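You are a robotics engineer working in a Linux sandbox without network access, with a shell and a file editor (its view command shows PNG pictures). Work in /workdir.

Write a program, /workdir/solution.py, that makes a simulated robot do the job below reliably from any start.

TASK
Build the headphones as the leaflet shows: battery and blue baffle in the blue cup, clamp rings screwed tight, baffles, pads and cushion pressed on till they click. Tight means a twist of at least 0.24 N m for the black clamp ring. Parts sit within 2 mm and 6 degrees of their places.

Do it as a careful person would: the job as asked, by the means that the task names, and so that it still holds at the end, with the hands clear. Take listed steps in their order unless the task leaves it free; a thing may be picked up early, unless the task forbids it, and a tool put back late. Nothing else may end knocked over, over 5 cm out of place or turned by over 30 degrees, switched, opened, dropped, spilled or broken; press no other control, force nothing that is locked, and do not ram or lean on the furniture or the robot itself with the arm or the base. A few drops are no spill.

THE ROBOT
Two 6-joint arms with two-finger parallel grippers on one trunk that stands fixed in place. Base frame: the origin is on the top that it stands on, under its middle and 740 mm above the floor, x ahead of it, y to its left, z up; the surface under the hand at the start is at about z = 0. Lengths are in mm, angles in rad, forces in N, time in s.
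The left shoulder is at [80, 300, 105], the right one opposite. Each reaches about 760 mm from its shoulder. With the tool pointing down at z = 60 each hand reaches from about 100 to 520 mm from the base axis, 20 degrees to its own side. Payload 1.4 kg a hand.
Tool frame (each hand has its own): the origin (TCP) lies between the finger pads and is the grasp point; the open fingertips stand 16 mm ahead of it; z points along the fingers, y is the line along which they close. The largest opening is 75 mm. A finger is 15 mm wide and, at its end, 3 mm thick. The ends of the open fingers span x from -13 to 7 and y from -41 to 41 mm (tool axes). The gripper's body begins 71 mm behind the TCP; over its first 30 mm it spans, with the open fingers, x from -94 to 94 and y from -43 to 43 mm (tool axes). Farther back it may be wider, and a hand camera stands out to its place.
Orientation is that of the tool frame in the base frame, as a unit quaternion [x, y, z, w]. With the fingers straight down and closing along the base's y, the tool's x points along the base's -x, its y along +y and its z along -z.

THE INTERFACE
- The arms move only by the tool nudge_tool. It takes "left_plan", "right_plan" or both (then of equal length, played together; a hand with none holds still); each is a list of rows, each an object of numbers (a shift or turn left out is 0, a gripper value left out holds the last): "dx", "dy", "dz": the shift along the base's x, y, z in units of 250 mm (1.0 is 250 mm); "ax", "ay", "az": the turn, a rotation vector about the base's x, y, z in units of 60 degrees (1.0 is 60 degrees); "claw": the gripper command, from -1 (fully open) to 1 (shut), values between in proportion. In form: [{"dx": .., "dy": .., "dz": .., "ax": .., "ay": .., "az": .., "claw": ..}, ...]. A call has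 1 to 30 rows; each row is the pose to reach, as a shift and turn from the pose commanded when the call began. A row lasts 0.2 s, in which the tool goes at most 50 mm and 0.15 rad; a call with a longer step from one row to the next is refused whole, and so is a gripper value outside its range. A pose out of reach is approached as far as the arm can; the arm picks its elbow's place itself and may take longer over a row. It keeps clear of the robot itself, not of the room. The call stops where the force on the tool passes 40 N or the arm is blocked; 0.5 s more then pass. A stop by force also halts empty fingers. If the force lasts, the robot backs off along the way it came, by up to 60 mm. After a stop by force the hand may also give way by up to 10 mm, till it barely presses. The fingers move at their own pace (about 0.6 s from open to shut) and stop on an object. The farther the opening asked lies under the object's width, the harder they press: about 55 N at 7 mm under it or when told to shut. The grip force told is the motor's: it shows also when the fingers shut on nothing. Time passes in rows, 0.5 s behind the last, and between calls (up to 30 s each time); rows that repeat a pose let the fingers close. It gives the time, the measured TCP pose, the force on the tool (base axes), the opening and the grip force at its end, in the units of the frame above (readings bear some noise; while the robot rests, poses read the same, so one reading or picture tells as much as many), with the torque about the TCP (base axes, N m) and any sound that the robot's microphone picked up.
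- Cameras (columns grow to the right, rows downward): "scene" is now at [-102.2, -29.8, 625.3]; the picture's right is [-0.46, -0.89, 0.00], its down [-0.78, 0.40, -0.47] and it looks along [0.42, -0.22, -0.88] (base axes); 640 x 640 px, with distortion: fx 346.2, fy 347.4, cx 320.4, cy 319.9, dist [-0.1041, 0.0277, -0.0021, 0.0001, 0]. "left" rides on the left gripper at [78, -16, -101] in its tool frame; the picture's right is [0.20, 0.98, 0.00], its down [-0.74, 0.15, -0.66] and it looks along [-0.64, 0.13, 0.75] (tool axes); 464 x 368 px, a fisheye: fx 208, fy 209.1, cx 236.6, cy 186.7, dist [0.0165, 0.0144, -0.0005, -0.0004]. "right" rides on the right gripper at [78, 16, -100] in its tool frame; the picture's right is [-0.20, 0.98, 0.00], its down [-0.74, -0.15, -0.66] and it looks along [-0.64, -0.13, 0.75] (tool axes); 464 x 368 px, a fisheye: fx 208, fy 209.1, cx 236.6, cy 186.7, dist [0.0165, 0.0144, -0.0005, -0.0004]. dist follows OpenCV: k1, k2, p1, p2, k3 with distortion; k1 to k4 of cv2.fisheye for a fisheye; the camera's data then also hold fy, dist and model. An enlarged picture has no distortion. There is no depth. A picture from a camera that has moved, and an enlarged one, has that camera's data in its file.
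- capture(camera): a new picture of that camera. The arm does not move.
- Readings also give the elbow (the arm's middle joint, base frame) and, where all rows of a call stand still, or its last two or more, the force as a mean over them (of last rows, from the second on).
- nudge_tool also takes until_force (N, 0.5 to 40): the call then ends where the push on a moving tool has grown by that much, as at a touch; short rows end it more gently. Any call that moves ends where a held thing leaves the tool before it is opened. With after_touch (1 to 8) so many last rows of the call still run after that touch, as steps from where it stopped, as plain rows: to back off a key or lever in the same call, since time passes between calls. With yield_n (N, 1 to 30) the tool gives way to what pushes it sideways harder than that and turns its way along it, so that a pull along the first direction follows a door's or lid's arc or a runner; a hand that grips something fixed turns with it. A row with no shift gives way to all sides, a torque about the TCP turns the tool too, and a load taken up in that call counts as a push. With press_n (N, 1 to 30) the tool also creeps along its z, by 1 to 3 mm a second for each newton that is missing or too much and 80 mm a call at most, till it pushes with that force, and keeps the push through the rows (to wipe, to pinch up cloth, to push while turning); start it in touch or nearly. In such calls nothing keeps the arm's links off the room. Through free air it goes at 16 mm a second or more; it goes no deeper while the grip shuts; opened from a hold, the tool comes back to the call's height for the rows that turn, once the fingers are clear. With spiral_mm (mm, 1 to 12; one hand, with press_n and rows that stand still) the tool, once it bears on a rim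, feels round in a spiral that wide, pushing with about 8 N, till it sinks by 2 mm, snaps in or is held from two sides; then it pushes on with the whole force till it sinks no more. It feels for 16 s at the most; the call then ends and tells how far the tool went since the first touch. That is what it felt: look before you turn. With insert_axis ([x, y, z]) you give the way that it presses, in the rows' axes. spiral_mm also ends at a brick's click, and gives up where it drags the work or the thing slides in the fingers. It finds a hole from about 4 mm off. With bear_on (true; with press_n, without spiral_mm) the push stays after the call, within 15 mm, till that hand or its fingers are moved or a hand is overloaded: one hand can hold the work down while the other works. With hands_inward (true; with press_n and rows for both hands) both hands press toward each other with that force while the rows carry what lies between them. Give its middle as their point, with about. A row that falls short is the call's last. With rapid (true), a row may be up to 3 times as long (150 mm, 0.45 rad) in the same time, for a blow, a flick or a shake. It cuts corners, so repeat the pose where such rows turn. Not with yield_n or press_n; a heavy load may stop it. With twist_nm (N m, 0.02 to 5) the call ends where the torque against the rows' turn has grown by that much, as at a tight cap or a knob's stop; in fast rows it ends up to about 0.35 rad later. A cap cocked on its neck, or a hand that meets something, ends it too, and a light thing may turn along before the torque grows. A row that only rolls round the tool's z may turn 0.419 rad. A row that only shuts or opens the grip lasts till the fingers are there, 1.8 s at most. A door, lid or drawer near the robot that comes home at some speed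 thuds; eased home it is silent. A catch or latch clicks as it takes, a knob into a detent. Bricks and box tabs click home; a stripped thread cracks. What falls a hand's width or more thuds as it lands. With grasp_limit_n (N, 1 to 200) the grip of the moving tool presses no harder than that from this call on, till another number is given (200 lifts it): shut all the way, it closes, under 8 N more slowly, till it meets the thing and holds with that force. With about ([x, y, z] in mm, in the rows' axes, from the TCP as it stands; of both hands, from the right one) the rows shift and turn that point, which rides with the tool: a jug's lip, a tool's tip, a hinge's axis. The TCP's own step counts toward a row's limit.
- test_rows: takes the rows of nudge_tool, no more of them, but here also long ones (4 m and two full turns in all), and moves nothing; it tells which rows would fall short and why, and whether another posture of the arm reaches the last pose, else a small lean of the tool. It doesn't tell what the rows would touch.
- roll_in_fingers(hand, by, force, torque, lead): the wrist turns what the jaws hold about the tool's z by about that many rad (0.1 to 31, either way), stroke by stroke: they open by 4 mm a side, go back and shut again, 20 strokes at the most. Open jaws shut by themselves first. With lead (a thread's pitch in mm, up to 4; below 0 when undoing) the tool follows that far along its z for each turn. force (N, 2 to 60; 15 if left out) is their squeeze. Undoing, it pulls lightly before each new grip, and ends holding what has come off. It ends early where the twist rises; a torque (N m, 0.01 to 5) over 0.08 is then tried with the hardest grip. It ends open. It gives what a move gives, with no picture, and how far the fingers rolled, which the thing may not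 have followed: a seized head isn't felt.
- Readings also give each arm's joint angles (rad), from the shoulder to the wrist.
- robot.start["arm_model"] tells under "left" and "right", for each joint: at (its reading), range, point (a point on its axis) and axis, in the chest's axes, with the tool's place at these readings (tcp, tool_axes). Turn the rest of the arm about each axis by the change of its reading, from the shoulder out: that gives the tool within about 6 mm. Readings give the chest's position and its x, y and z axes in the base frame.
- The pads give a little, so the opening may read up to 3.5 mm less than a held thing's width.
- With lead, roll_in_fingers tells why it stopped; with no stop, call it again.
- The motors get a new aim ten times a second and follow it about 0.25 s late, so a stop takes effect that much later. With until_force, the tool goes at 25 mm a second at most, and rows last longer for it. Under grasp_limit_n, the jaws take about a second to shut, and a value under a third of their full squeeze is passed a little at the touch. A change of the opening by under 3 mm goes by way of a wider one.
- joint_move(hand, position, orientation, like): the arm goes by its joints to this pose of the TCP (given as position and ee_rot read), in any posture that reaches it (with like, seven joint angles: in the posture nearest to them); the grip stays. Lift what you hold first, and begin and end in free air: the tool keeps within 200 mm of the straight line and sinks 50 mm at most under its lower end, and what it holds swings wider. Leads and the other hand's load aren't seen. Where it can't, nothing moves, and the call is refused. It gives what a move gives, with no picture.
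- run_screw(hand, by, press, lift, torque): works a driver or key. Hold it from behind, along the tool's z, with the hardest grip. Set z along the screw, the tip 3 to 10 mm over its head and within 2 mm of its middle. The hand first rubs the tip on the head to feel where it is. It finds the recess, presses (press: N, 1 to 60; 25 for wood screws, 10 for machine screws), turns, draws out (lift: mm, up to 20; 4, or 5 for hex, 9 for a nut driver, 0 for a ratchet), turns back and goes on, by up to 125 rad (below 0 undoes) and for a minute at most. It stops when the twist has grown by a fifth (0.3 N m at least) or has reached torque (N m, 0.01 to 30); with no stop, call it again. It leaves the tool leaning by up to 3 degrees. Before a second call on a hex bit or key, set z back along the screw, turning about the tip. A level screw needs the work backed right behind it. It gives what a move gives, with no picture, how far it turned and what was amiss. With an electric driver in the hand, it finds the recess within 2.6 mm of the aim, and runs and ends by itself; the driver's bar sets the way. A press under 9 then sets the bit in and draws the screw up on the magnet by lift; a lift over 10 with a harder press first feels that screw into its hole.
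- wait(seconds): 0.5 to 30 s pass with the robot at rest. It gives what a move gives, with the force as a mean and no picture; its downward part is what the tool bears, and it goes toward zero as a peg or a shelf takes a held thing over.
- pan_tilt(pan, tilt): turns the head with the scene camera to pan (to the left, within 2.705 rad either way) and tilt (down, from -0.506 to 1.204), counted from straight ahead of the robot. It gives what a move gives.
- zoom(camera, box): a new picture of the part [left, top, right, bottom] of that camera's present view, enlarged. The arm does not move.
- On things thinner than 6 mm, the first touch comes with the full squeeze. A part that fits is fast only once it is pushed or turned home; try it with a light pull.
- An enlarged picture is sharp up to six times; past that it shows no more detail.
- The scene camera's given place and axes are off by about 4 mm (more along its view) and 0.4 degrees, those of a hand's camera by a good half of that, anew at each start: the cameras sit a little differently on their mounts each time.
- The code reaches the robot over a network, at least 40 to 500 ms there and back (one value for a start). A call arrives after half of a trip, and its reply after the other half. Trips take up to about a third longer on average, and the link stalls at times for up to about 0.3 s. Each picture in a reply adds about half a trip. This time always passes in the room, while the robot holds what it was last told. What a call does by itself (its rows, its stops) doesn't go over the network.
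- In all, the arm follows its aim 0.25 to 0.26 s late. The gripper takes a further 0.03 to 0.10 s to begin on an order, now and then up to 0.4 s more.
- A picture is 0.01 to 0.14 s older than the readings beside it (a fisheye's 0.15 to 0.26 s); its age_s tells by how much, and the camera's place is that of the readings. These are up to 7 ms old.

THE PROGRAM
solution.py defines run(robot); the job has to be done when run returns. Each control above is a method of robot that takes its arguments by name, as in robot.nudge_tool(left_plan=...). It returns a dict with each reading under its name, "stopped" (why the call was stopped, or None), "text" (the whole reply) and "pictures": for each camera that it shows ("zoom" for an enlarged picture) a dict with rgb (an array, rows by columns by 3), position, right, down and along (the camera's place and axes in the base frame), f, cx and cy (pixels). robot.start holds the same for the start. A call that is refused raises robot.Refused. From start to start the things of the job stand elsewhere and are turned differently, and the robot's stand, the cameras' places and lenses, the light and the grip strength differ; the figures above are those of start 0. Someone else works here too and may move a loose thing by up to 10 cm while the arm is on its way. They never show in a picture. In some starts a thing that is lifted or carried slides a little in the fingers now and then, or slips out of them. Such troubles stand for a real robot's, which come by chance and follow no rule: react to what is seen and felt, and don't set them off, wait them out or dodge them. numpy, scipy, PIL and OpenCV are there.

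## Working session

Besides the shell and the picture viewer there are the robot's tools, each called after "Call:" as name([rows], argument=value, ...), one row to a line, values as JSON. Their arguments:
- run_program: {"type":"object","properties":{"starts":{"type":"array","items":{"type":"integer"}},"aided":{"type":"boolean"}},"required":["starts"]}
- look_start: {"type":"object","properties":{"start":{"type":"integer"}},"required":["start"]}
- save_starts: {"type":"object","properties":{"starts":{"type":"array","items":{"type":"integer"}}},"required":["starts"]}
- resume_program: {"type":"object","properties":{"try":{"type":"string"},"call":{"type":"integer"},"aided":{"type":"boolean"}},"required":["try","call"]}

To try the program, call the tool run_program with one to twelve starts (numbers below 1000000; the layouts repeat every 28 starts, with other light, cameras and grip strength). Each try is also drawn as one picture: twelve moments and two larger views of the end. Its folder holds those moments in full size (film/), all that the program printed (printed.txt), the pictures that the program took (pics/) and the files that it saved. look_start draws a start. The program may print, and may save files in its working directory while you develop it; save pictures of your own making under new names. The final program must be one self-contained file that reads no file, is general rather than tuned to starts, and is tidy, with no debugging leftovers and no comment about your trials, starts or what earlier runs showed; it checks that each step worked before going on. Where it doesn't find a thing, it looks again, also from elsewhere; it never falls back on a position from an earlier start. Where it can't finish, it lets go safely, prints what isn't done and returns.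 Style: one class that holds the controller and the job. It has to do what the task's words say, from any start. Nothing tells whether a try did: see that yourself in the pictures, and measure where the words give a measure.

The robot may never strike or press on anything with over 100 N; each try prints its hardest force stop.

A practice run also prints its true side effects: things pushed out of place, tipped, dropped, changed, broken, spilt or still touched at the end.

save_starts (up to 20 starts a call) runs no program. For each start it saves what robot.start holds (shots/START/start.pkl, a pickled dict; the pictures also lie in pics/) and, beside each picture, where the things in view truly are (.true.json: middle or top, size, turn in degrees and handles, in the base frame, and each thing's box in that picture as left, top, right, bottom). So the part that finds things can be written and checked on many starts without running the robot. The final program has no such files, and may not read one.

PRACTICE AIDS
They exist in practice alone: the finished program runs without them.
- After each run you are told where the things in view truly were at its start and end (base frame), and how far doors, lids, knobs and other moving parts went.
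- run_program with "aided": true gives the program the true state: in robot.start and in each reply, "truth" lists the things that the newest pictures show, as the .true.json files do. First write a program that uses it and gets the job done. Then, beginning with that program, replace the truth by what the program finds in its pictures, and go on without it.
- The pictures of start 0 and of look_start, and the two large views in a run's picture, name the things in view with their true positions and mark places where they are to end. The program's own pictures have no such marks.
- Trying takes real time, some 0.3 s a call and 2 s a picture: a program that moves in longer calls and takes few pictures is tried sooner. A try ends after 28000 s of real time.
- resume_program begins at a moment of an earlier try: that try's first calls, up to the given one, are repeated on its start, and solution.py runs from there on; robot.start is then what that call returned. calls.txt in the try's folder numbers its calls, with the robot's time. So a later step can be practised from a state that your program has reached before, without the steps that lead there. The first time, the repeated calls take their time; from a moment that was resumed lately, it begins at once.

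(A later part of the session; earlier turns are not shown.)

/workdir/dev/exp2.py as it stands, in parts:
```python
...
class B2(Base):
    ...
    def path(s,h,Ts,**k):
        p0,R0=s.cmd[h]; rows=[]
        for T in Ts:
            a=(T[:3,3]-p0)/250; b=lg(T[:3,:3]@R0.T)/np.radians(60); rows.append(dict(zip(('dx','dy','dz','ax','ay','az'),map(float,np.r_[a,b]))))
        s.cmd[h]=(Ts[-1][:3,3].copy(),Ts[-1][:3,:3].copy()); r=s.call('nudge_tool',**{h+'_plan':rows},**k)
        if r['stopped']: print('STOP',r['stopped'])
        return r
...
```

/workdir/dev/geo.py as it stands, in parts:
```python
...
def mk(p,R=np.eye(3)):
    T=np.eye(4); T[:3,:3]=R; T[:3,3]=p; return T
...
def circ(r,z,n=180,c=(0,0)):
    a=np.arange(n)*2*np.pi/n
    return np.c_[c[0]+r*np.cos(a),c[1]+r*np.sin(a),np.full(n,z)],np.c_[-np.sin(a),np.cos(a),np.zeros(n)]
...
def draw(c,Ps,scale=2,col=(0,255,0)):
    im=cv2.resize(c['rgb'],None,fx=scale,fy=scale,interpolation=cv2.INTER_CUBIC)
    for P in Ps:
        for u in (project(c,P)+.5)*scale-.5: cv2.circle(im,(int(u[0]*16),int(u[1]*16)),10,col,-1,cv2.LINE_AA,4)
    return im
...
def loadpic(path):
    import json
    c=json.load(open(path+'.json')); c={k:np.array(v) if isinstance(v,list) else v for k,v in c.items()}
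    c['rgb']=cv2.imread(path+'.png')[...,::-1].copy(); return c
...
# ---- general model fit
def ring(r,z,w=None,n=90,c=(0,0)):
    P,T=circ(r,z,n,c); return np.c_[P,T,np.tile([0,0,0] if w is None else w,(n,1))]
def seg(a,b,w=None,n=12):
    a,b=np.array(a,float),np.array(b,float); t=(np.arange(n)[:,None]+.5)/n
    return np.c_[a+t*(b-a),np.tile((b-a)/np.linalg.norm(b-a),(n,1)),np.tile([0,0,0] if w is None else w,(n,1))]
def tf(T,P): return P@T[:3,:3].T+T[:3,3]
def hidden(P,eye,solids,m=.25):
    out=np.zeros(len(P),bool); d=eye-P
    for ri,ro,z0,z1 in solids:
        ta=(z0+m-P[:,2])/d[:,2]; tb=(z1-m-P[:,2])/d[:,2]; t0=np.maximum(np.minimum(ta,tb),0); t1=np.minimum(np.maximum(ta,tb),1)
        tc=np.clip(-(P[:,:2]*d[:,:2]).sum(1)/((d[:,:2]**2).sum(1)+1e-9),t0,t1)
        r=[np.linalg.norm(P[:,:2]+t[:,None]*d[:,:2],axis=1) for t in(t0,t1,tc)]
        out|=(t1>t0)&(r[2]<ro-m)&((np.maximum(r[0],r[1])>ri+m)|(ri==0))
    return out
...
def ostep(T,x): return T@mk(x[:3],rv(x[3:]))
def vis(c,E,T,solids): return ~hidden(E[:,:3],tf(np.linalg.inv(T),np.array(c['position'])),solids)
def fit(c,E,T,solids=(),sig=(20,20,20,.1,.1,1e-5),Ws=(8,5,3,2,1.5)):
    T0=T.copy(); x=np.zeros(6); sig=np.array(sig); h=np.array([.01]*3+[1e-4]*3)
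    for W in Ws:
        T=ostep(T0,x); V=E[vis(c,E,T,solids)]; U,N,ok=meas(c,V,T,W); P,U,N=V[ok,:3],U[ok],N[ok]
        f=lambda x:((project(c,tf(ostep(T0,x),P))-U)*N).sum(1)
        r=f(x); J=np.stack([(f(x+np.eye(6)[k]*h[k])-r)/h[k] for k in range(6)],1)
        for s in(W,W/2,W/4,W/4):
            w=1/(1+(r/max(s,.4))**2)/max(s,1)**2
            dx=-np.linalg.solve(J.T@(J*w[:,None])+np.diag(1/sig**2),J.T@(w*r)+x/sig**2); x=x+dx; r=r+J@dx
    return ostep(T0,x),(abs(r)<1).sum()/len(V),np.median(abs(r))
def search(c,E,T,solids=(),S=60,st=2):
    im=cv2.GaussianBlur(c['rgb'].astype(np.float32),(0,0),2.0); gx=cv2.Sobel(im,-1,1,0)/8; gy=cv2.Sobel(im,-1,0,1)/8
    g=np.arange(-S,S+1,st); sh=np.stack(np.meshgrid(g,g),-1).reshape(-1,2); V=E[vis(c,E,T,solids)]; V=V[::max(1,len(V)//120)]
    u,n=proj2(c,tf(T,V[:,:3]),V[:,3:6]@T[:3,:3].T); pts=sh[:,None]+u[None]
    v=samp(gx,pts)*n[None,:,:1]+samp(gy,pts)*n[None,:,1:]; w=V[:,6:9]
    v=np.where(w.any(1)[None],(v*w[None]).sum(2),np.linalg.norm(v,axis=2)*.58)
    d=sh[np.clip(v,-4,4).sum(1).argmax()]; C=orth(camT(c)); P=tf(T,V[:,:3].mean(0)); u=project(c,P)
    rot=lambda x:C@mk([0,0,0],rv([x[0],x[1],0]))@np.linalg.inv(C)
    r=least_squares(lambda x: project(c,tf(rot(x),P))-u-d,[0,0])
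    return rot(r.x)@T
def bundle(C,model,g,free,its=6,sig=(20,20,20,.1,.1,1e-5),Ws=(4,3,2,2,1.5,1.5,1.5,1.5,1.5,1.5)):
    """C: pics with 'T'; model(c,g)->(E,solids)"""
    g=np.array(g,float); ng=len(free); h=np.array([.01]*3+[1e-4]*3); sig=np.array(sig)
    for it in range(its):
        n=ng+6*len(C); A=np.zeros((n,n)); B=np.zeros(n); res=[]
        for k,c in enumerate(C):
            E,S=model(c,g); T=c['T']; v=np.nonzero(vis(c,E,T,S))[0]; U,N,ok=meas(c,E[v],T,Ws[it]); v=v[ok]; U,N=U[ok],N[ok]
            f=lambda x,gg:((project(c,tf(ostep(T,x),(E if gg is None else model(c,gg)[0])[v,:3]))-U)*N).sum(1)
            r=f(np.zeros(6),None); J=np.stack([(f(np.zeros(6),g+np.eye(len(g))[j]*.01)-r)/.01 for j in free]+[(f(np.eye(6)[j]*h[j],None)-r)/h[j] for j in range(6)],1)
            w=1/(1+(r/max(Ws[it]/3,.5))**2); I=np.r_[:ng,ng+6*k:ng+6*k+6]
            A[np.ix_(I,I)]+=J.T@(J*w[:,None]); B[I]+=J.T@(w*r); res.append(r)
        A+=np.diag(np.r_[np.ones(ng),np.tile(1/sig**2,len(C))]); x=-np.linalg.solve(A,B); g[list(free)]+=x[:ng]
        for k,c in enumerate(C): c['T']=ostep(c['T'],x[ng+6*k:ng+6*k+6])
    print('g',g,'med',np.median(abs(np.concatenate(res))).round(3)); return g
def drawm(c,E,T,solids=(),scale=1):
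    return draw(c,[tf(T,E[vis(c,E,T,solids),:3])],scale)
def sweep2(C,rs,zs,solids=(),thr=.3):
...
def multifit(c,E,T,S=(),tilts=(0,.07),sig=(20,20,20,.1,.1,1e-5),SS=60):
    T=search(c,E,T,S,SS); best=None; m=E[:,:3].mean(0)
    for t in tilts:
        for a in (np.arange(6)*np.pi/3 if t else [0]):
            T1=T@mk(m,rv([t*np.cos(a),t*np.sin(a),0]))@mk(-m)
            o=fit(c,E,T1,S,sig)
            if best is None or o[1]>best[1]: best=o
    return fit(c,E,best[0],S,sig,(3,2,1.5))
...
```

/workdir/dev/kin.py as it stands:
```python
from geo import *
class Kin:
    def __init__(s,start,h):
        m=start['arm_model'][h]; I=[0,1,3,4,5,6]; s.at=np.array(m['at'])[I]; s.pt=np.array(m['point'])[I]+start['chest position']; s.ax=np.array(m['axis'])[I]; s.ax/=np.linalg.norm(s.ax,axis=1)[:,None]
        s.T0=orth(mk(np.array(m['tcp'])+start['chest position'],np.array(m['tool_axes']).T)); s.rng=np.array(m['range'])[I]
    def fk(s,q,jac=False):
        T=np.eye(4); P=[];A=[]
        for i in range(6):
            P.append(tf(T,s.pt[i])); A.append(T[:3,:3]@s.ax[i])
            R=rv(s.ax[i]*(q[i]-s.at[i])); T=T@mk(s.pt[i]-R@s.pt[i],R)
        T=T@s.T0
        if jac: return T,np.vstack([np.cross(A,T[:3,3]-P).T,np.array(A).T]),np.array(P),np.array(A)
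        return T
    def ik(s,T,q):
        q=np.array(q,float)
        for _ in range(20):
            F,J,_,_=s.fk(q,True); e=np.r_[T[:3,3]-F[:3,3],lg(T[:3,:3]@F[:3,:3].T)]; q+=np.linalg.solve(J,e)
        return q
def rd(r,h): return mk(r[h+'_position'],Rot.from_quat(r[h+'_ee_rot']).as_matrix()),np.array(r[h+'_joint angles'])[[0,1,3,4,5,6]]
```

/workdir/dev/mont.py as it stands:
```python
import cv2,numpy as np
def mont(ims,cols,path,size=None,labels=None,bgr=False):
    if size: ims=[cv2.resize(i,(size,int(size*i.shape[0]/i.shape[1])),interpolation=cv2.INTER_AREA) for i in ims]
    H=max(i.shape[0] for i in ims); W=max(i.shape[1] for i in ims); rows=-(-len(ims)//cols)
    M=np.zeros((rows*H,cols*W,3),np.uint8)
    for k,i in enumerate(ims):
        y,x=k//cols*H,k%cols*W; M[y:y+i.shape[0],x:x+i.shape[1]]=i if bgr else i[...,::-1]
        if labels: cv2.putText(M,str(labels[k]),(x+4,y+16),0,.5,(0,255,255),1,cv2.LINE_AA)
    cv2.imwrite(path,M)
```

Call:
run_program(starts=[7,4], aided=true)

```text
start 7: the program ran to its end; ended at 16 s after 14 calls; force stops 0; side effects: none; picture: runs/007_start7/film.png
truly, at the start (base frame, mm): pouch battery middle [228.0, 115.0, 17.0], turned -86.0 degrees; radio module middle [334.0, -421.0, 17.0], turned -72.0 degrees; felt disc middle [123.0, 166.0, 4.0], turned -49.0 degrees; gold driver middle [249.0, 362.0, 20.0], turned 69.0 degrees; steel grille middle [308.0, 253.0, 19.0], turned -90.0 degrees; felt disc middle [188.0, -417.0, 15.0], turned 141.0 degrees; gold driver middle [554.0, -371.0, 8.0], turned 65.0 degrees; steel grille middle [308.0, -323.0, 19.0], turned -90.0 degrees; blue baffle middle [318.0, 153.0, 18.0], turned -90.0 degrees; black clamp ring middle [182.0, 19.0, 17.0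], turned 37.0 degrees; brown ear pad middle [486.0, 266.0, 27.0], turned 174.0 degrees; red baffle middle [318.0, -223.0, 18.0], turned -90.0 degrees; black clamp ring middle [179.0, -202.0, 16.0], turned 146.0 degrees; brown ear pad middle [434.0, -225.0, 27.0], turned -90.0 degrees; headband cushion middle [450.0, -430.0, 28.0], turned 57.0 degrees; headphone frame middle [358.0, -35.0, 28.0], turned -90.0 degrees
truly, at the end (base frame, mm): pouch battery middle [228.0, 115.0, 17.0], turned -86.0 degrees; radio module middle [334.0, -421.0, 17.0], turned -72.0 degrees; felt disc middle [123.0, 166.0, 4.0], turned -49.0 degrees; gold driver middle [249.0, 362.0, 20.0], turned 69.0 degrees; steel grille middle [308.0, 253.0, 19.0], turned -90.0 degrees; felt disc middle [188.0, -417.0, 15.0], turned 141.0 degrees; steel grille middle [308.0, -323.0, 19.0], turned -90.0 degrees; blue baffle middle [318.0, 153.0, 18.0], turned -90.0 degrees; black clamp ring middle [182.0, 19.0, 17.0], turned 37.0 degrees; brown ear pad middle [486.0, 266.0, 27.0], turned 174.0 degrees; red baffle middle [318.0, -223.0, 18.0], turned -90.0 degrees; black clamp ring middle [179.0, -202.0, 16.0], turned 146.0 degrees; brown ear pad middle [434.0, -225.0, 27.0], turned -90.0 degrees; headband cushion middle [450.0, -430.0, 28.0], turned 57.0 degrees; headphone frame middle [358.0, -35.0, 28.0], turned -90.0 degrees; grey work board middle [350.0, -35.0, 16.0], turned -90.0 degrees

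start 4: the program ran to its end; ended at 125 s after 62 calls; force stops 0; side effects: none; picture: runs/007_start4/film.png
truly, at the start (base frame, mm): pouch battery middle [228.0, 215.0, 17.0], turned -86.0 degrees; radio module middle [140.0, -44.0, 5.0], turned -41.0 degrees; felt disc middle [215.0, 294.0, 16.0], turned 149.0 degrees; gold driver middle [361.0, 441.0, 20.0], turned -140.0 degrees; steel grille middle [308.0, 353.0, 19.0], turned -90.0 degrees; felt disc middle [127.0, -162.0, 4.0], turned 55.0 degrees; gold driver middle [422.0, -326.0, 20.0], turned 92.0 degrees; steel grille middle [308.0, -223.0, 19.0], turned -90.0 degrees; blue baffle middle [169.0, 112.0, 13.0], turned 61.0 degrees; black clamp ring middle [297.0, 280.0, 20.0], turned -76.0 degrees; brown ear pad middle [487.0, 382.0, 27.0], turned 172.0 degrees; red baffle middle [318.0, -123.0, 18.0], turned -90.0 degrees; black clamp ring middle [265.0, -320.0, 20.0], turned 73.0 degrees; brown ear pad middle [434.0, -125.0, 27.0], turned -90.0 degrees; headband cushion middle [495.0, -256.0, 28.0], turned -92.0 degrees; headphone frame middle [358.0, 65.0, 28.0], turned -90.0 degrees
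truly, at the end (base frame, mm): pouch battery middle [228.0, 215.0, 17.0], turned -86.0 degrees; radio module middle [140.0, -44.0, 5.0], turned -41.0 degrees; felt disc middle [215.0, 294.0, 16.0], turned 149.0 degrees; gold driver middle [361.0, 441.0, 20.0], turned -140.0 degrees; steel grille middle [308.0, 353.0, 19.0], turned -90.0 degrees; felt disc middle [127.0, -162.0, 4.0], turned 55.0 degrees; gold driver middle [422.0, -326.0, 20.0], turned 92.0 degrees; steel grille middle [308.0, -223.0, 19.0], turned -90.0 degrees; blue baffle middle [169.0, 112.0, 13.0], turned 61.0 degrees; black clamp ring middle [297.0, 280.0, 20.0], turned -76.0 degrees; brown ear pad middle [487.0, 382.0, 27.0], turned 172.0 degrees; red baffle middle [318.0, -123.0, 18.0], turned -90.0 degrees; black clamp ring middle [265.0, -320.0, 20.0], turned 73.0 degrees; brown ear pad middle [434.0, -125.0, 27.0], turned -90.0 degrees; headband cushion middle [495.0, -256.0, 28.0], turned -92.0 degrees; grey work board middle [350.0, 65.0, 16.0], turned -90.0 degrees
STOP stopped in row 7 (left hand): the force on the tool changed by as much as was asked; the commanded pose now lies on the row's line, as far along as the tool got
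time_s: 121.2
left_position: [348.5, 66.1, 28.6]
left_ee_rot: [0.291, 0.957, 0.0, 0.002]
left_force: [-3.4, 2.4, -0.3]
left_torque: [0.01, 0.0, 0.03]
left_grip_width: 0.0
left_finger_force: 38.8
left_joint angles: [0.672, 0.595, 0.0, 1.433, 1.11, 1.573, 0.082]
left_elbow: [190.2, 194.2, 323.5]
right_position: [396.8, -295.8, 121.4]
right_ee_rot: [0.001, 1.0, 0.002, -0.016]
right_force: [0.2, 0.4, 0.2]
right_torque: [-0.03, 0.02, 0.05]
right_grip_width: 74.9
right_finger_force: 0.0
right_joint angles: [0.009, 0.457, 0.0, 1.281, 1.435, 1.566, 0.009]
right_elbow: [193.3, -300.1, 344.5]
left joints allow a turn about the tool's z of: [2.094, -1.92]
chest position: [0.1, 0.1, 105.0]
chest axes: [[1.0, 0.0, 0.0], [0.0, 1.0, 0.0], [0.0, 0.0, 1.0]]
head pan, tilt: [0.054, 0.97]
stopped in row 7 (left hand): the force on the tool changed by as much as was asked; the commanded pose now lies on the row's line, as far along as the tool got
time_s: 123.2
left_position: [349.0, 65.3, 27.4]
left_ee_rot: [0.292, 0.956, -0.003, 0.01]
left_force: [3.1, -3.2, 9.8]
left_mean force: [3.24, -2.64, 8.76]
left_torque: [0.09, 0.05, 0.03]
left_grip_width: 0.0
left_finger_force: 38.5
left_joint angles: [0.674, 0.583, 0.0, 1.456, 1.084, 1.573, 0.08]
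left_elbow: [188.1, 196.8, 324.4]
right_position: [396.8, -295.8, 121.4]
right_ee_rot: [0.001, 1.0, 0.002, -0.016]
right_force: [-0.2, 0.4, -0.2]
right_mean force: [-0.08, -0.06, 0.16]
right_torque: [-0.01, 0.0, -0.04]
right_grip_width: 74.9
right_finger_force: 0.1
right_joint angles: [0.009, 0.457, 0.0, 1.281, 1.435, 1.566, 0.009]
right_elbow: [193.3, -300.1, 344.5]
left joints allow a turn about the tool's z of: [2.094, -1.92]
chest position: [0.1, 0.1, 105.0]
chest axes: [[1.0, 0.0, 0.0001], [0.0, 1.0, 0.0], [-0.0001, 0.0, 1.0]]
head pan, tilt: [0.054, 0.97]
```

```bash
cd /workdir; python3 - <<'E'
import sys; sys.path.insert(0,'dev')
from kin import *
P=pickle.load(open('runs/007_start7/data.pkl','rb'))['pics']
mont([P[i]['rgb'] for i in(0,2,4,6)],4,'pics/a.png')
d=pickle.load(open('runs/007_start4/data.pkl','rb')); h='left'; K=Kin(d['start'],h); M={}; TQ=[]
for l in d['log']:
    if 'mode' in l:
        T,q=rd(l['r'],h); q=K.ik(T,q); C=mk(*l['cmd'][h]); qc=K.ik(C,q)
        if l['mode'] in('same','slow','dither'): M.setdefault(l['mode'],[]).append(np.r_[T[:3,3]-C[:3,3],1000*(qc-q)])
        else:
            F=np.array(l['r'].get(h+'_mean force',l['r'][h+'_force'])); J=K.fk(q,True)[1]; J[:3]/=1000; tau=-J.T@np.r_[l['r'][h+'_force'],l['r'][h+'_torque']]
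            print(l['mode'],'%.0f'%C[2,3],np.round(T[:3,3],1),np.round(F,1),np.round(1000*(qc-q)),tau); TQ.append(np.r_[qc-q,tau])
for m,v in M.items(): print(m,np.mean(v,0),'\n  sd',np.std(v[1:],0))
TQ=np.array(TQ[:-3]); print([np.polyfit(TQ[:,i],TQ[:,6+i],1).round(2) for i in range(6)])
E
```

```text
press 40 [349.   64.7  45.3] [0.1 0.2 1.6] [ 3.  8. 10. -9.  5.  4.] [-0.01  0.37  0.26 -0.02  0.01  0.03]
press 34 [348.3  65.3  38.2] [ 0.8 -0.7  1.7] [ 2.  9.  4. -7.  4.  5.] [0.01 0.25 0.28 0.08 0.01 0.02]
press 30 [349.3  64.1  35.5] [0.  0.5 1.4] [  2.   7.  13. -11.   5.   5.] [ 0.23  0.02 -0.3  -0.37 -0.08  0.03]
press 27 [349.   64.6  32.4] [0.  0.2 1.5] [ 3.  9.  9. -9.  5.  6.] [ 0.51  0.29 -0.1  -0.32 -0.21  0.1 ]
press 24 [349.5  64.   30. ] [ 0.1 -0.   1.5] [  2.   8.  12. -11.   5.   5.] [ 0.05  0.15  0.22  0.09 -0.    0.04]
press 21 [349.8  64.   28.3] [ 2.2 -1.9  3.5] [  3.   7.  20. -18.   5.   6.] [-0.21  1.28  1.21  0.29  0.11  0.  ]
press 18 [349.8  63.9  28.1] [ 3.4 -2.4  5.7] [  2.  11.  24. -26.   5.   5.] [ 0.33  2.45  2.7   0.96 -0.08  0.05]
press 15 [349.7  63.7  28. ] [ 4.4 -3.   7.9] [  2.  14.  32. -36.   5.   5.] [0.02 2.91 2.99 0.93 0.05 0.04]
press 12 [349.8  63.8  27.8] [ 5.4 -3.6  9.3] [  2.  19.  36. -43.   4.   3.] [ 0.03  3.83  3.7   1.01  0.08 -0.03]
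press 15 [349.7  63.7  27.9] [ 3.4 -2.6  6.6] [  1.  16.  29. -33.   4.   4.] [-0.13  2.74  2.69  0.77  0.1  -0.01]
press 18 [349.7  63.9  28.1] [ 2.2 -1.3  4.6] [  2.  14.  21. -23.   4.   5.] [ 0.17  2.03  1.79  0.35 -0.04  0.04]
press 21 [349.6  64.   28.3] [ 1.3 -0.4  3.2] [  2.  11.  13. -13.   4.   5.] [ 0.1   1.26  0.96  0.1  -0.02 -0.03]
press 24 [349.4  64.2  28.5] [-0.3  0.5  1.3] [ 2. 10.  5. -2.  4.  5.] [ 0.13  0.64  0.27 -0.15 -0.01  0.04]
press 27 [348.3  65.3  28.8] [-2.8  2.4 -0.2] [ 2.  7. -3.  2.  4.  5.] [ 0.33 -0.39 -0.93 -0.65 -0.12  0.06]
press 34 [346.8  66.3  33.1] [-2.7  2.2 -1.2] [ 2.  1. -7.  1.  4.  5.] [ 0.12 -0.63 -1.19 -0.72 -0.01  0.04]
press 40 [347.4  63.7  40.2] [ 1.8 -1.1  0.7] [-3. -6.  9. -7.  2.  8.] [-0.19  0.57  0.97  0.51  0.16 -0.06]
press 34 [347.6  63.6  36. ] [-0.  -0.5  1. ] [-3. -1.  9. -8.  3.  9.] [-0.12  0.17  0.41  0.26  0.09 -0.  ]
press 30 [347.7  63.7  32.7] [ 0.9 -0.5  1.2] [-3.  3.  6. -5.  1.  8.] [-0.24  0.56  0.36 -0.05  0.19  0.05]
press 27 [348.2  63.7  30.9] [ 0.3 -0.9  1.7] [-2.  7.  5. -4.  1.  7.] [-0.57  0.53  0.46  0.04  0.38 -0.04]
press 24 [348.4  63.5  30.6] [-0.2 -0.6  3. ] [ -2.  10.  13. -14.   1.   7.] [-0.52  0.83  0.46 -0.15  0.25  0.05]
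press 21 [348.3  63.3  30.4] [ 0.8 -0.5  4.9] [ -3.  14.  18. -22.   2.   9.] [ 0.02  2.05  1.73  0.25  0.22 -0.03]
press 18 [348.3  63.2  30. ] [ 2.9 -1.2  6.8] [ -0.  18.  22. -28.   8.   7.] [-0.04  2.31  2.09  0.38  0.26 -0.06]
press 15 [348.4  63.3  29.8] [ 1.8 -1.3  8.3] [  1.  21.  30. -40.  10.   9.] [ 0.38  2.96  2.47  0.32  0.16 -0.03]
press 12 [348.2  63.2  29.7] [ 2.7 -1.1  9.5] [  2.  29.  28. -42.  13.   7.] [ 0.33  3.53  2.98  0.41  0.28 -0.1 ]
press 15 [348.   62.9  29.8] [0.2 0.3 7.1] [  1.  25.  22. -32.  13.   8.] [ 0.26  2.6   1.75 -0.09  0.16  0.03]
press 18 [348.1  63.1  30. ] [ 0.4 -0.   5.2] [  2.  22.  15. -22.  13.   7.] [0.45 2.02 1.53 0.05 0.02 0.  ]
press 21 [347.9  62.9  30.2] [0.1 0.2 3.5] [  1.  18.   9. -12.  13.   8.] [ 0.16  1.58  0.97 -0.12  0.09  0.06]
press 24 [347.9  63.1  30.2] [-3.   1.9  1.7] [ 1. 13.  4. -5. 14.  7.] [-0.14  0.36 -0.75 -0.91  0.07  0.2 ]
press 27 [347.5  63.6  30.5] [-3.9  2.2  0. ] [ 1. 12. -5.  5. 11.  6.] [-0.3  -0.12 -1.34 -1.11  0.12  0.24]
press 34 [346.1  65.1  34.5] [-2.   1.5 -1. ] [ 1.  4. -6.  0.  9.  6.] [-0.29 -0.02 -0.78 -0.7   0.16  0.16]
uf 10 [348.5  66.1  28.6] [-3.4  2.4 -0.3] [  3.  24.  39. -59.  -1.  -6.] [-0.07 -0.43 -1.29 -0.99  0.03 -0.03]
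pn 10 [349.   65.3  27.4] [ 3.2 -2.6  8.8] [  2.  36.  17. -32.  -2.  -5.] [-0.17  3.7   3.25  0.59  0.09 -0.07]
up 10 [345.6  68.4  29.9] [-5.1  4.2 -1.2] [  3.  37.  23. -58.  -3.  -5.] [ 0.04 -0.84 -2.12 -1.46 -0.03  0.01]
same [ 1.52  0.6   5.03  4.46 11.95  3.48 -1.91  3.06  6.2 ] 
  sd [0.39 0.48 1.37 0.71 3.12 3.07 3.82 2.33 1.7 ]
dither [-0.48  0.83 -0.16  0.6   1.55 -3.44 -0.29 -0.76  0.06] 
  sd [0.36 0.52 0.83 1.26 2.09 2.64 1.79 1.26 1.82]
slow [ 0.9   0.61  4.27  4.31 13.26 -1.67  1.31  4.9   5.72] 
  sd [0.56 0.58 0.56 0.9  1.62 2.67 2.55 1.58 1.45]
[array([78.81, -0.03]), array([124.97,  -0.2 ]), array([111.72,  -0.55]), array([-29.06,  -0.41]), array([2.09, 0.07]), array([-6.32,  0.07])]
```

View /workdir/pics/a.png

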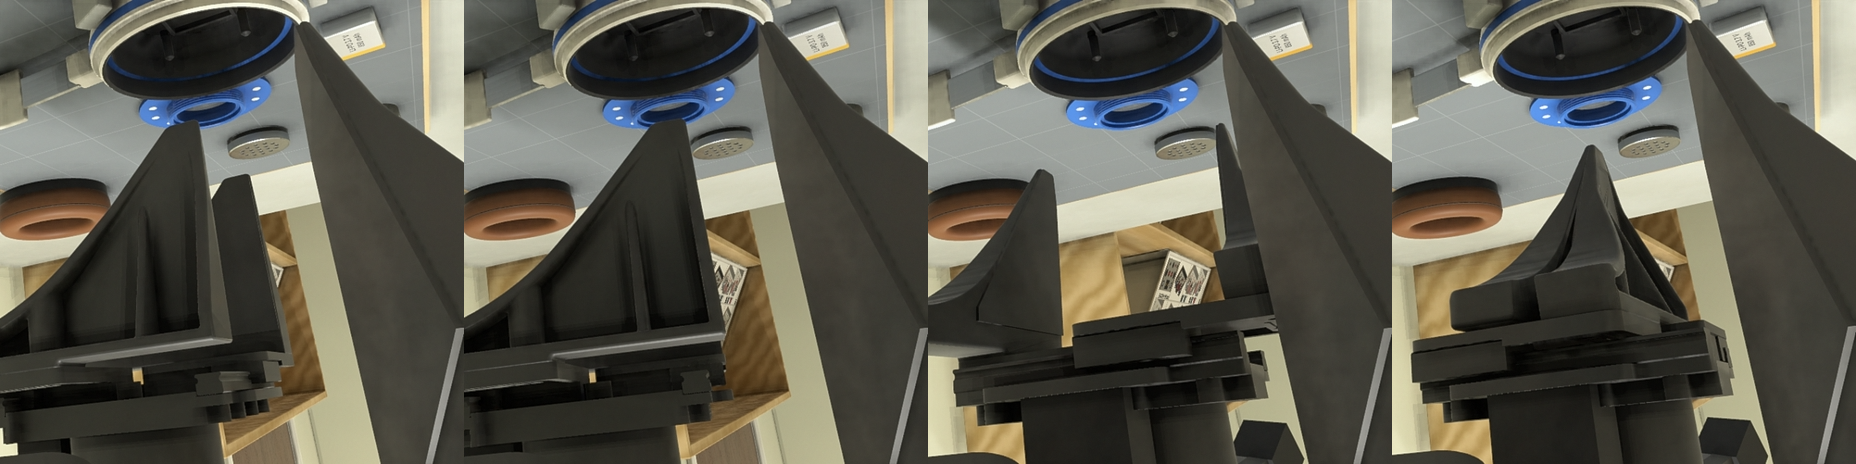

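```bash
cd /workdir
cat > dev/geo_parts.py <<'E'
from kin import *
def load(tag):
    C=[]
    for n in(2,22,23,14):
        for p in pickle.load(open(f'/workdir/runs/006_start{n}/data.pkl','rb'))['pics']:
            if tag in p['tag']: p['n']=n; C.append(p)
    return C
W=np.ones(3)*.33; Y=np.array([.5,.5,-1.])
def half(E): return E
E
python3 - <<'E'
import sys; sys.path.insert(0,'dev')
from geo_parts import *
def m_felt(c,g): return np.vstack([ring(g[0],g[1],None),ring(g[2],g[3],None),ring(g[2],g[4],None)]),[(0,g[2],g[4],g[3])]
def m_drv(c,g): return np.vstack([ring(g[0],g[1],-Y),ring(g[2],g[3],None),ring(g[2],g[4],None)]),[(g[0]+.3,g[2],g[4],g[3]),(0,g[2],g[4],g[1])]
def m_gr(c,g): return np.vstack([ring(g[0],g[1],None),ring(g[2],g[3],None),ring(g[2],g[4],None)]),[(0,g[2],g[4],g[3])]
def m_ring(c,g): return np.vstack([ring(g[0],g[1],None),ring(g[2],g[3],None),ring(g[2],g[4],None)]),[(g[0],g[2],g[3]-2,g[3]),(24,g[2],g[4],g[3])]
def m_baf(c,g):
    w=np.array([-1,0,1.])*(1 if 'blue' in c['tag'] else -1)
    return np.vstack([ring(g[0],g[1],-w),ring(g[2],g[3],None),ring(g[4],g[3],None),ring(g[5],g[6],w)]),[(g[5],g[4],0,g[3]-2),(g[2],g[4],0,g[3]),(g[5],g[0],0,g[1])]
def m_pad(c,g):
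    w=np.array([1,0,-1.])
    return np.vstack([ring(g[0],g[1],-w),ring(g[2],g[3],w),ring(g[4],g[5],W)]),[(g[2],g[0],0,g[1]+8),(g[2]+2,g[0]-2,0,27)]
out=[];rows=[]
for tag,m,g,free,z0,rs,zs in[('felt',m_felt,[21,8,22,7,1],[0,3,4],4,(15,27),(12,-3)),('driver',m_drv,[18.3,14,20,16,7],[0,1,4],8,(6,24),(20,-2)),('grille',m_gr,[22,6,22.5,5.5,0],[0,3,4],3,(15,27),(10,-6)),('ring',m_ring,[17,15,27,15,0],[0,1,4],8,(13,31),(19,-3)),('baffle',m_baf,[40,2,21,11,24,19,0],[1,2,4,5,6],6,(15,43),(15,-3)),('pad',m_pad,[47,12,27,15,47,0],[1,2,3,4],15,(22,52),(32,-3))]:
    C=load(tag)[:20]; Q=[]
    for c in C:
        E,S=m(c,g); c['T'],q,_=multifit(c,E,mk(c['P']-[0,0,z0]),S,SS=90,sig=(20,20,8,.05,.05,1e-5)); Q.append(q)
    C=[c for c,q in zip(C,Q) if q>=np.percentile(Q,30)]
    g=bundle(C,m,g,free,10,Ws=(6,6,5,4,3,3,2,2,1.5,1.5))
    for c in C: E,S=m(c,g); c['T'],c['q'],_=multifit(c,E,c['T'],S,SS=4,tilts=(0,.04))
    g=bundle(C,m,g,free,6); print(tag,np.round([c['q'] for c in C],2))
    a=sweep2(C,np.arange(*rs,.05),np.arange(*zs,-.1),thr=.45)
    E,S=m(C[1],g); out+=[cv2.resize(a,(464,464)),drawm(C[1],E,C[1]['T'],S)]
    for c in C: c.pop('_f',0)
    pickle.dump(C,open(f'dev/{tag}.pkl','wb'))
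mont(out,4,'pics/a.png')
E
```

```text
g [22.    8.   22.    8.    2.14] med 0.113
g [22.    8.   22.    8.    2.14] med 0.106
felt [0.99 0.98 0.96 0.98 0.95]
r21.00 z9.2 (0.50); r22.05 z8.0 (0.96)
g [18.51 14.89 20.   16.    6.94] med 0.321
g [18.52 14.88 20.   16.    6.71] med 0.307
driver [0.8  0.8  0.82 0.86 0.57 0.59 0.87 0.59 0.81 0.89 0.81 0.84 0.85 0.75]
r16.65 z19.5 (0.53); r19.30 z17.0 (0.63); r20.00 z16.0 (0.68); r18.55 z14.9 (0.86); r19.30 z13.9 (0.63); r9.15 z13.7 (0.64)
g [22.5   6.   22.5   6.    0.41] med 0.288
g [22.5  6.  22.5  6.   0.5] med 0.246
grille [0.84 0.87 0.86 0.82 0.88 0.97 0.94 0.65 0.82 0.62 0.95 0.93 0.84 0.8 ]
r22.50 z6.0 (0.84)
g [17.99 14.9  27.   15.   -2.26] med 0.303
g [18.   14.93 27.   15.   -2.59] med 0.251
ring [0.87 0.87 0.85 0.83 0.88 0.84 0.88 0.83 0.86 0.84 0.88 0.88 0.83 0.87]
r27.00 z15.0 (0.77); r17.95 z14.9 (0.81); r27.45 z14.2 (0.68); r17.65 z13.3 (0.69); r26.90 z-2.9 (0.46)
g [40.    4.02 20.52 11.   23.46 18.09  1.  ] med 0.231
g [40.    4.02 20.51 11.   23.45 18.09  1.02] med 0.205
baffle [0.92 0.92 0.94 0.87 0.94 0.93 0.84 0.88 0.9  0.95 0.86 0.93 0.94 0.86]
r21.25 z15.0 (0.48); r18.80 z13.6 (0.62); r22.60 z12.6 (0.64); r23.45 z11.1 (0.65); r20.55 z10.9 (0.81); r17.85 z9.2 (0.82); r21.60 z8.8 (0.58); r21.45 z7.1 (0.59); r19.40 z5.8 (0.47); r23.00 z5.4 (0.63); r16.80 z4.2 (0.62); r23.45 z4.2 (0.67); r40.00 z4.2 (0.84); r18.20 z0.7 (0.66); r22.25 z-1.1 (0.51); r19.55 z-2.3 (0.57)
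g [47.   14.27 29.33  4.64 47.08  0.  ] med 0.258
g [47.   13.96 29.31  4.49 46.98  0.  ] med 0.268
pad [0.89 0.87 0.83 0.8  0.79 0.83 0.8  0.64 0.76 0.88 0.83 0.82 0.89 0.81]
r46.45 z18.6 (0.45); r47.25 z17.0 (0.46); r27.70 z7.2 (0.48); r28.95 z4.8 (0.54)
```

View /workdir/pics/a.png

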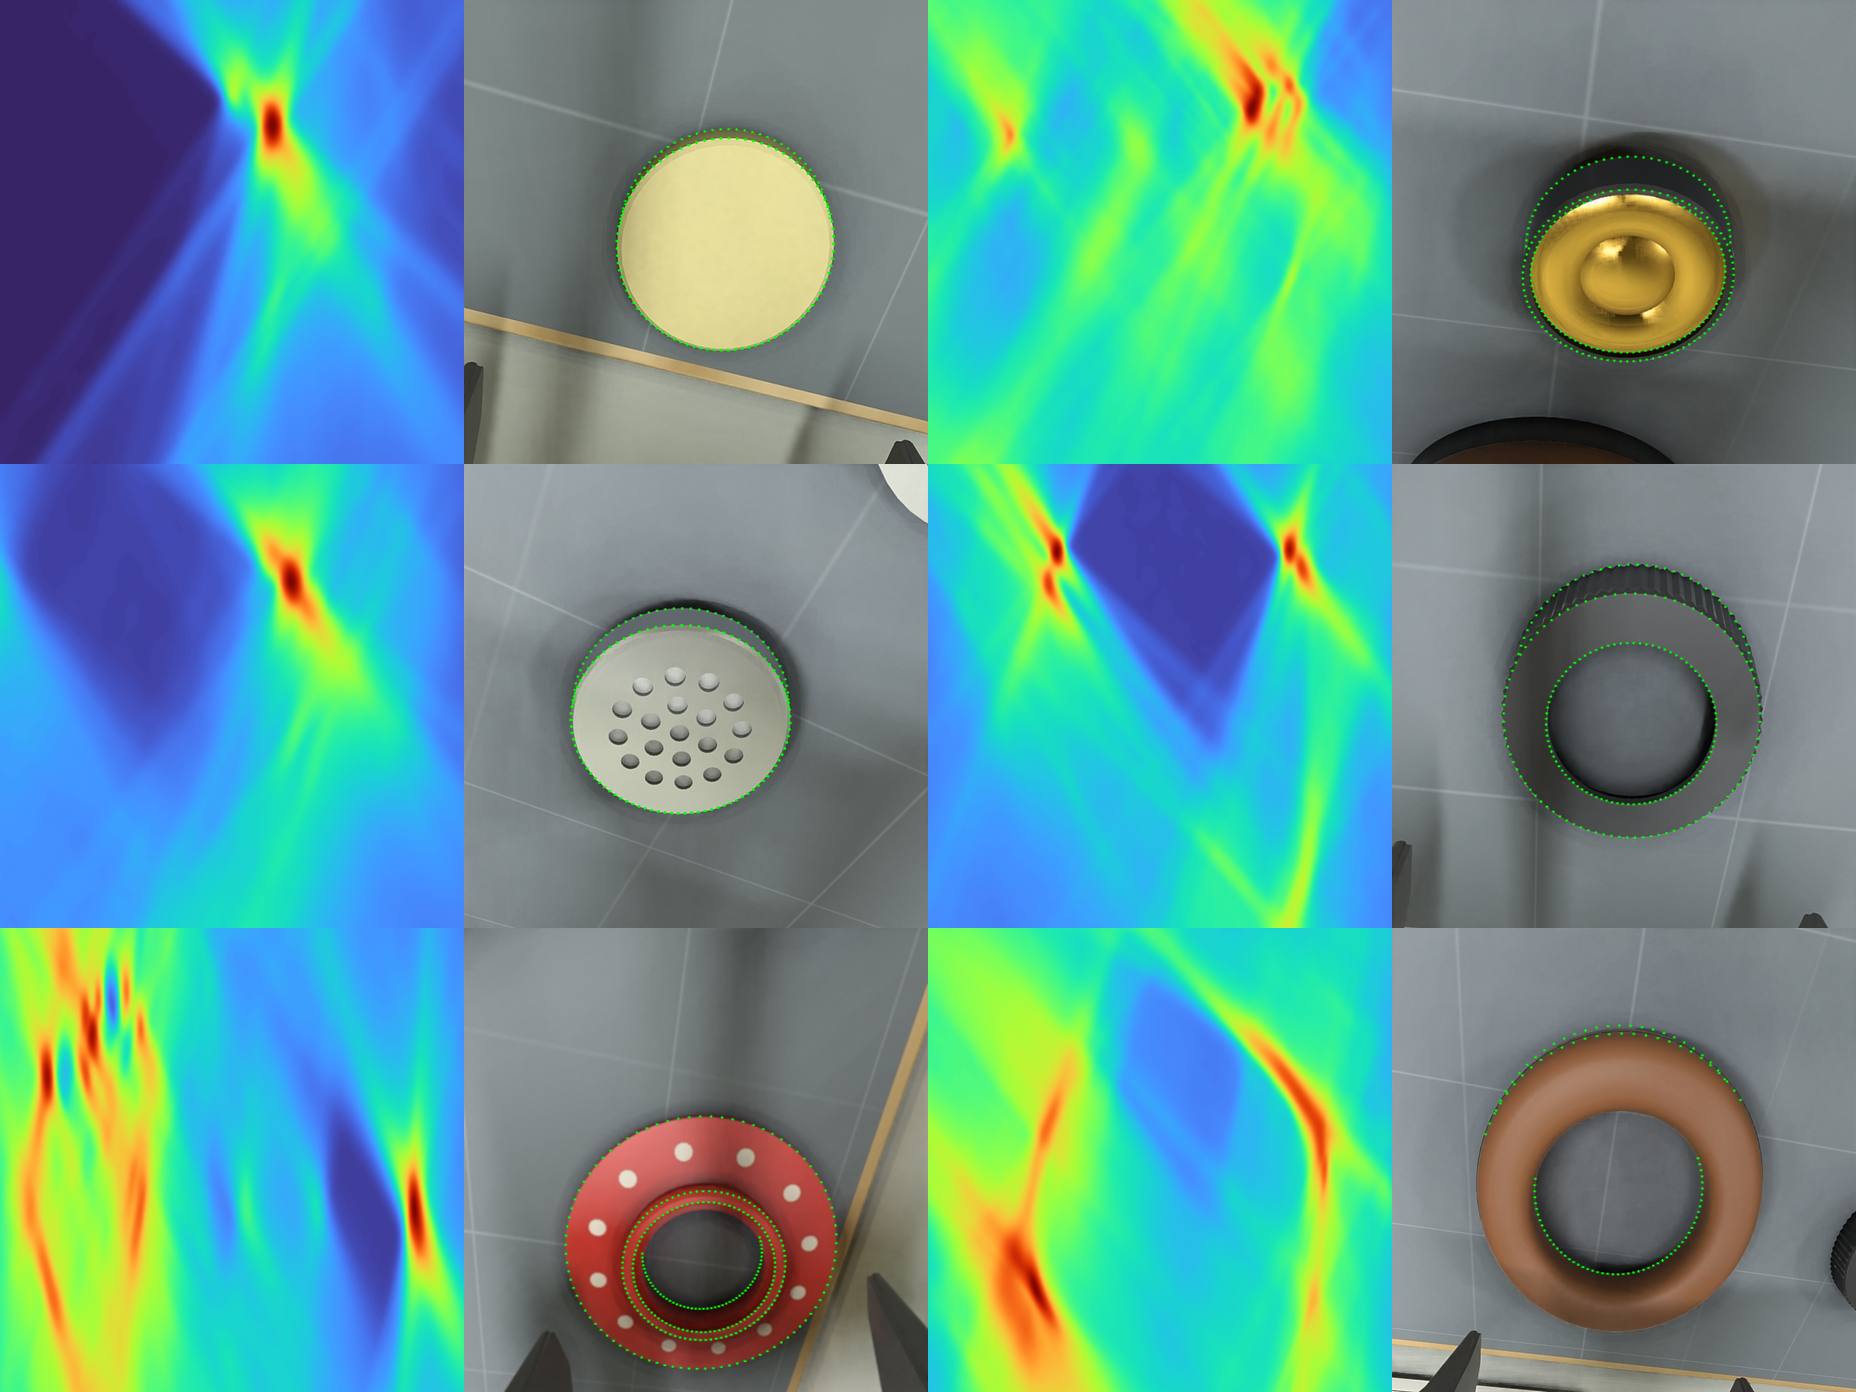

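```bash
cd /workdir
python3 - <<'E'
s=open('dev/geo.py').read()
s=s.replace("def ring(r,z,w=None,n=90,c=(0,0)):\n    P,T=circ(r,z,n,c); return np.c_[P,T,np.tile([0,0,0] if w is None else w,(n,1))]",
"""def ring(r,z,w=None,n=90,c=(0,0),rho=0,arc=None):
    P,T=circ(r,z,n,c)
    if arc: a=np.linspace(*arc,n); P=np.c_[c[0]+r*np.cos(a),c[1]+r*np.sin(a),np.full(n,z)]; T=np.c_[-np.sin(a),np.cos(a),np.zeros(n)]
    return np.c_[P,T,np.tile([0,0,0] if w is None else w,(n,1)),np.full(n,rho)]
def res(c,E,T):
    eye=tf(np.linalg.inv(T),np.array(c['position'])); m=np.cross(E[:,3:6],eye-E[:,:3]); m/=np.linalg.norm(m,axis=1)[:,None]
    E=E.copy(); E[:,:3]+=E[:,9:10]*m; E[:,9]=0; return E""")
s=s.replace("def seg(a,b,w=None,n=12):","def seg(a,b,w=None,n=12,rho=0):").replace("(n,1)),np.tile([0,0,0] if w is None else w,(n,1))]","(n,1)),np.tile([0,0,0] if w is None else w,(n,1)),np.full(n,rho)]")
s=s.replace("T=ostep(T0,x); V=E[vis(c,E,T,solids)];","T=ostep(T0,x); V=res(c,E,T); V=V[vis(c,V,T,solids)];")
s=s.replace("V=E[vis(c,E,T,solids)]; V=V[::","V=res(c,E,T); V=V[vis(c,V,T,solids)]; V=V[::")
s=s.replace("E,S=model(c,g); T=c['T']; v=","E,S=model(c,g); T=c['T']; E=res(c,E,T); v=").replace("model(c,gg)[0])[v,:3]","res(c,model(c,gg)[0],T))[v,:3]").replace("B=np.zeros(n); res=[]","B=np.zeros(n); rs=[]").replace("res.append(r)","rs.append(r)").replace("np.concatenate(res)","np.concatenate(rs)")
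s=s.replace("    return draw(c,[tf(T,E[vis(c,E,T,solids),:3])],scale)","    E=res(c,E,T); return draw(c,[tf(T,E[vis(c,E,T,solids),:3])],scale)")
s=s.replace("    out=np.zeros(len(P),bool); d=eye-P\n","    out=np.zeros(len(P),bool); d=eye-P\n    if callable(solids):\n        d=d/np.linalg.norm(d,axis=1)[:,None]; return solids(P[:,None]+d[:,None]*np.r_[1:10:1,10:90:2.5][None,:,None]).any(1)\n")
open('dev/geo.py','w').write(s)
E
python3 - <<'E'
import sys; sys.path.insert(0,'dev')
from geo_parts import *
out=[]
# frame in one scene picture
c=loadpic('runs/003_start1/pics/008_zoom'); B=np.array([-1,0,1.])
def cup(ce,s): return np.vstack([ring(37,22.2,B*s,c=ce),ring(41.9,31,W,c=ce),ring(46,25.6,-W,c=ce),ring(30,3.1,-W,c=ce)])
def m_fr(c,g):
    E=np.vstack([cup((-70,g[0]),1),cup((-70,-g[0]),-1),ring(g[1],g[2],-W,c=(g[3],0),arc=(-1.5,1.5)),ring(g[4],g[2],W,c=(g[3],0),arc=(-1.5,1.5))])
    def S(P):
        r=np.hypot(P[...,0]+70,abs(P[...,1])-g[0]); z=P[...,2]
        return ((r>40.3)&(r<42.3)&(z<30.3))|((r>37.4)&(r<45.6)&(z<21.8))
    return E,S
g=[66,74,26,42,71]; E,S=m_fr(c,g); c['T'],q,_=fit(c,E[:720],search(c,E[:720],mk([308,65,12]),S),S,sig=(9,9,9,.01,.01,.02)); print(q,c['T'][:3,3])
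g=bundle([c],m_fr,g,[0,1,2,3,4],10,Ws=(10,10,8,6,4,3,2,2,1.5,1.5),sig=(9,9,9,.001,.001,.02)); print(c['T'][:3,3]); E,S=m_fr(c,g); out.append(drawm(c,E,c['T'],S))
# pad
w=np.array([1,0,-1.])
def m_pad(c,g):
    E=np.vstack([ring(g[0],g[1],-w,rho=g[2]),ring(g[3],g[4],w,rho=-g[5]),ring(g[6],0,W),ring(g[7],g[8],-w)])
    def S(P):
        r=np.hypot(P[...,0],P[...,1]); z=P[...,2]
        return (np.hypot(r-g[0],z-g[1])<g[2]-.6)|((r>g[3]-g[5]+3)&(r<g[6]-.5)&(z<g[1])&(z>.5))
    return E,S
C=load('pad')+[dict(pickle.load(open('runs/005_start4/data.pkl','rb'))['pics'][45],P=np.array([487,382,27.]))]
for f,P in(('011',[409,319,27]),('014',[384,-125,27])): C.append(dict(loadpic(f'runs/003_start1/pics/{f}_zoom'),P=np.array(P,float)))
g=[37,19,10.3,37,19,10,46,46.5,8]
for c in C: E,S=m_pad(c,g); c['T'],c['q'],_=multifit(c,E,mk(c['P']-[0,0,15]),S,SS=90,sig=(20,20,8,.05,.05,1e-5),tilts=(0,))
g=bundle(C,m_pad,g,[1,2,3,4,5,6,7,8],10,Ws=(6,6,5,4,3,3,2,2,1.5,1.5))
for c in C: E,S=m_pad(c,g); c['T'],c['q'],_=fit(c,E,c['T'],S)
g=bundle(C,m_pad,g,[1,2,3,4,5,6,7,8],10); print(np.round([c['q'] for c in C],2),C[-1]['T'][:3,3],C[-2]['T'][:3,3])
for k in(1,-3,-1): E,S=m_pad(C[k],g); out.append(drawm(C[k],E,C[k]['T'],S))
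mont(out,2,'pics/a.png',size=700)
E
```

```text
0.9430379746835443 [313.41  62.56   5.12]
g [66.07 82.14 26.19 34.99 78.29] med 0.142
[313.7   62.63   4.72]
g [37.   17.66 17.8  45.08 17.41 16.97 53.24 54.19 12.35] med 0.364
g [37.   17.66 19.66 45.08 17.41 16.97 55.14 56.09 12.91] med 0.313
[0.78 0.72 0.84 0.86 0.83 0.79 0.86 0.88 0.81 0.74 0.51 0.8  0.68 0.86 0.79 0.71 0.86 0.74 0.71 0.81 0.82 0.74 0.79 0.92] [ 482.   -153.73 -106.38] [ 511.67  374.91 -110.86]
```

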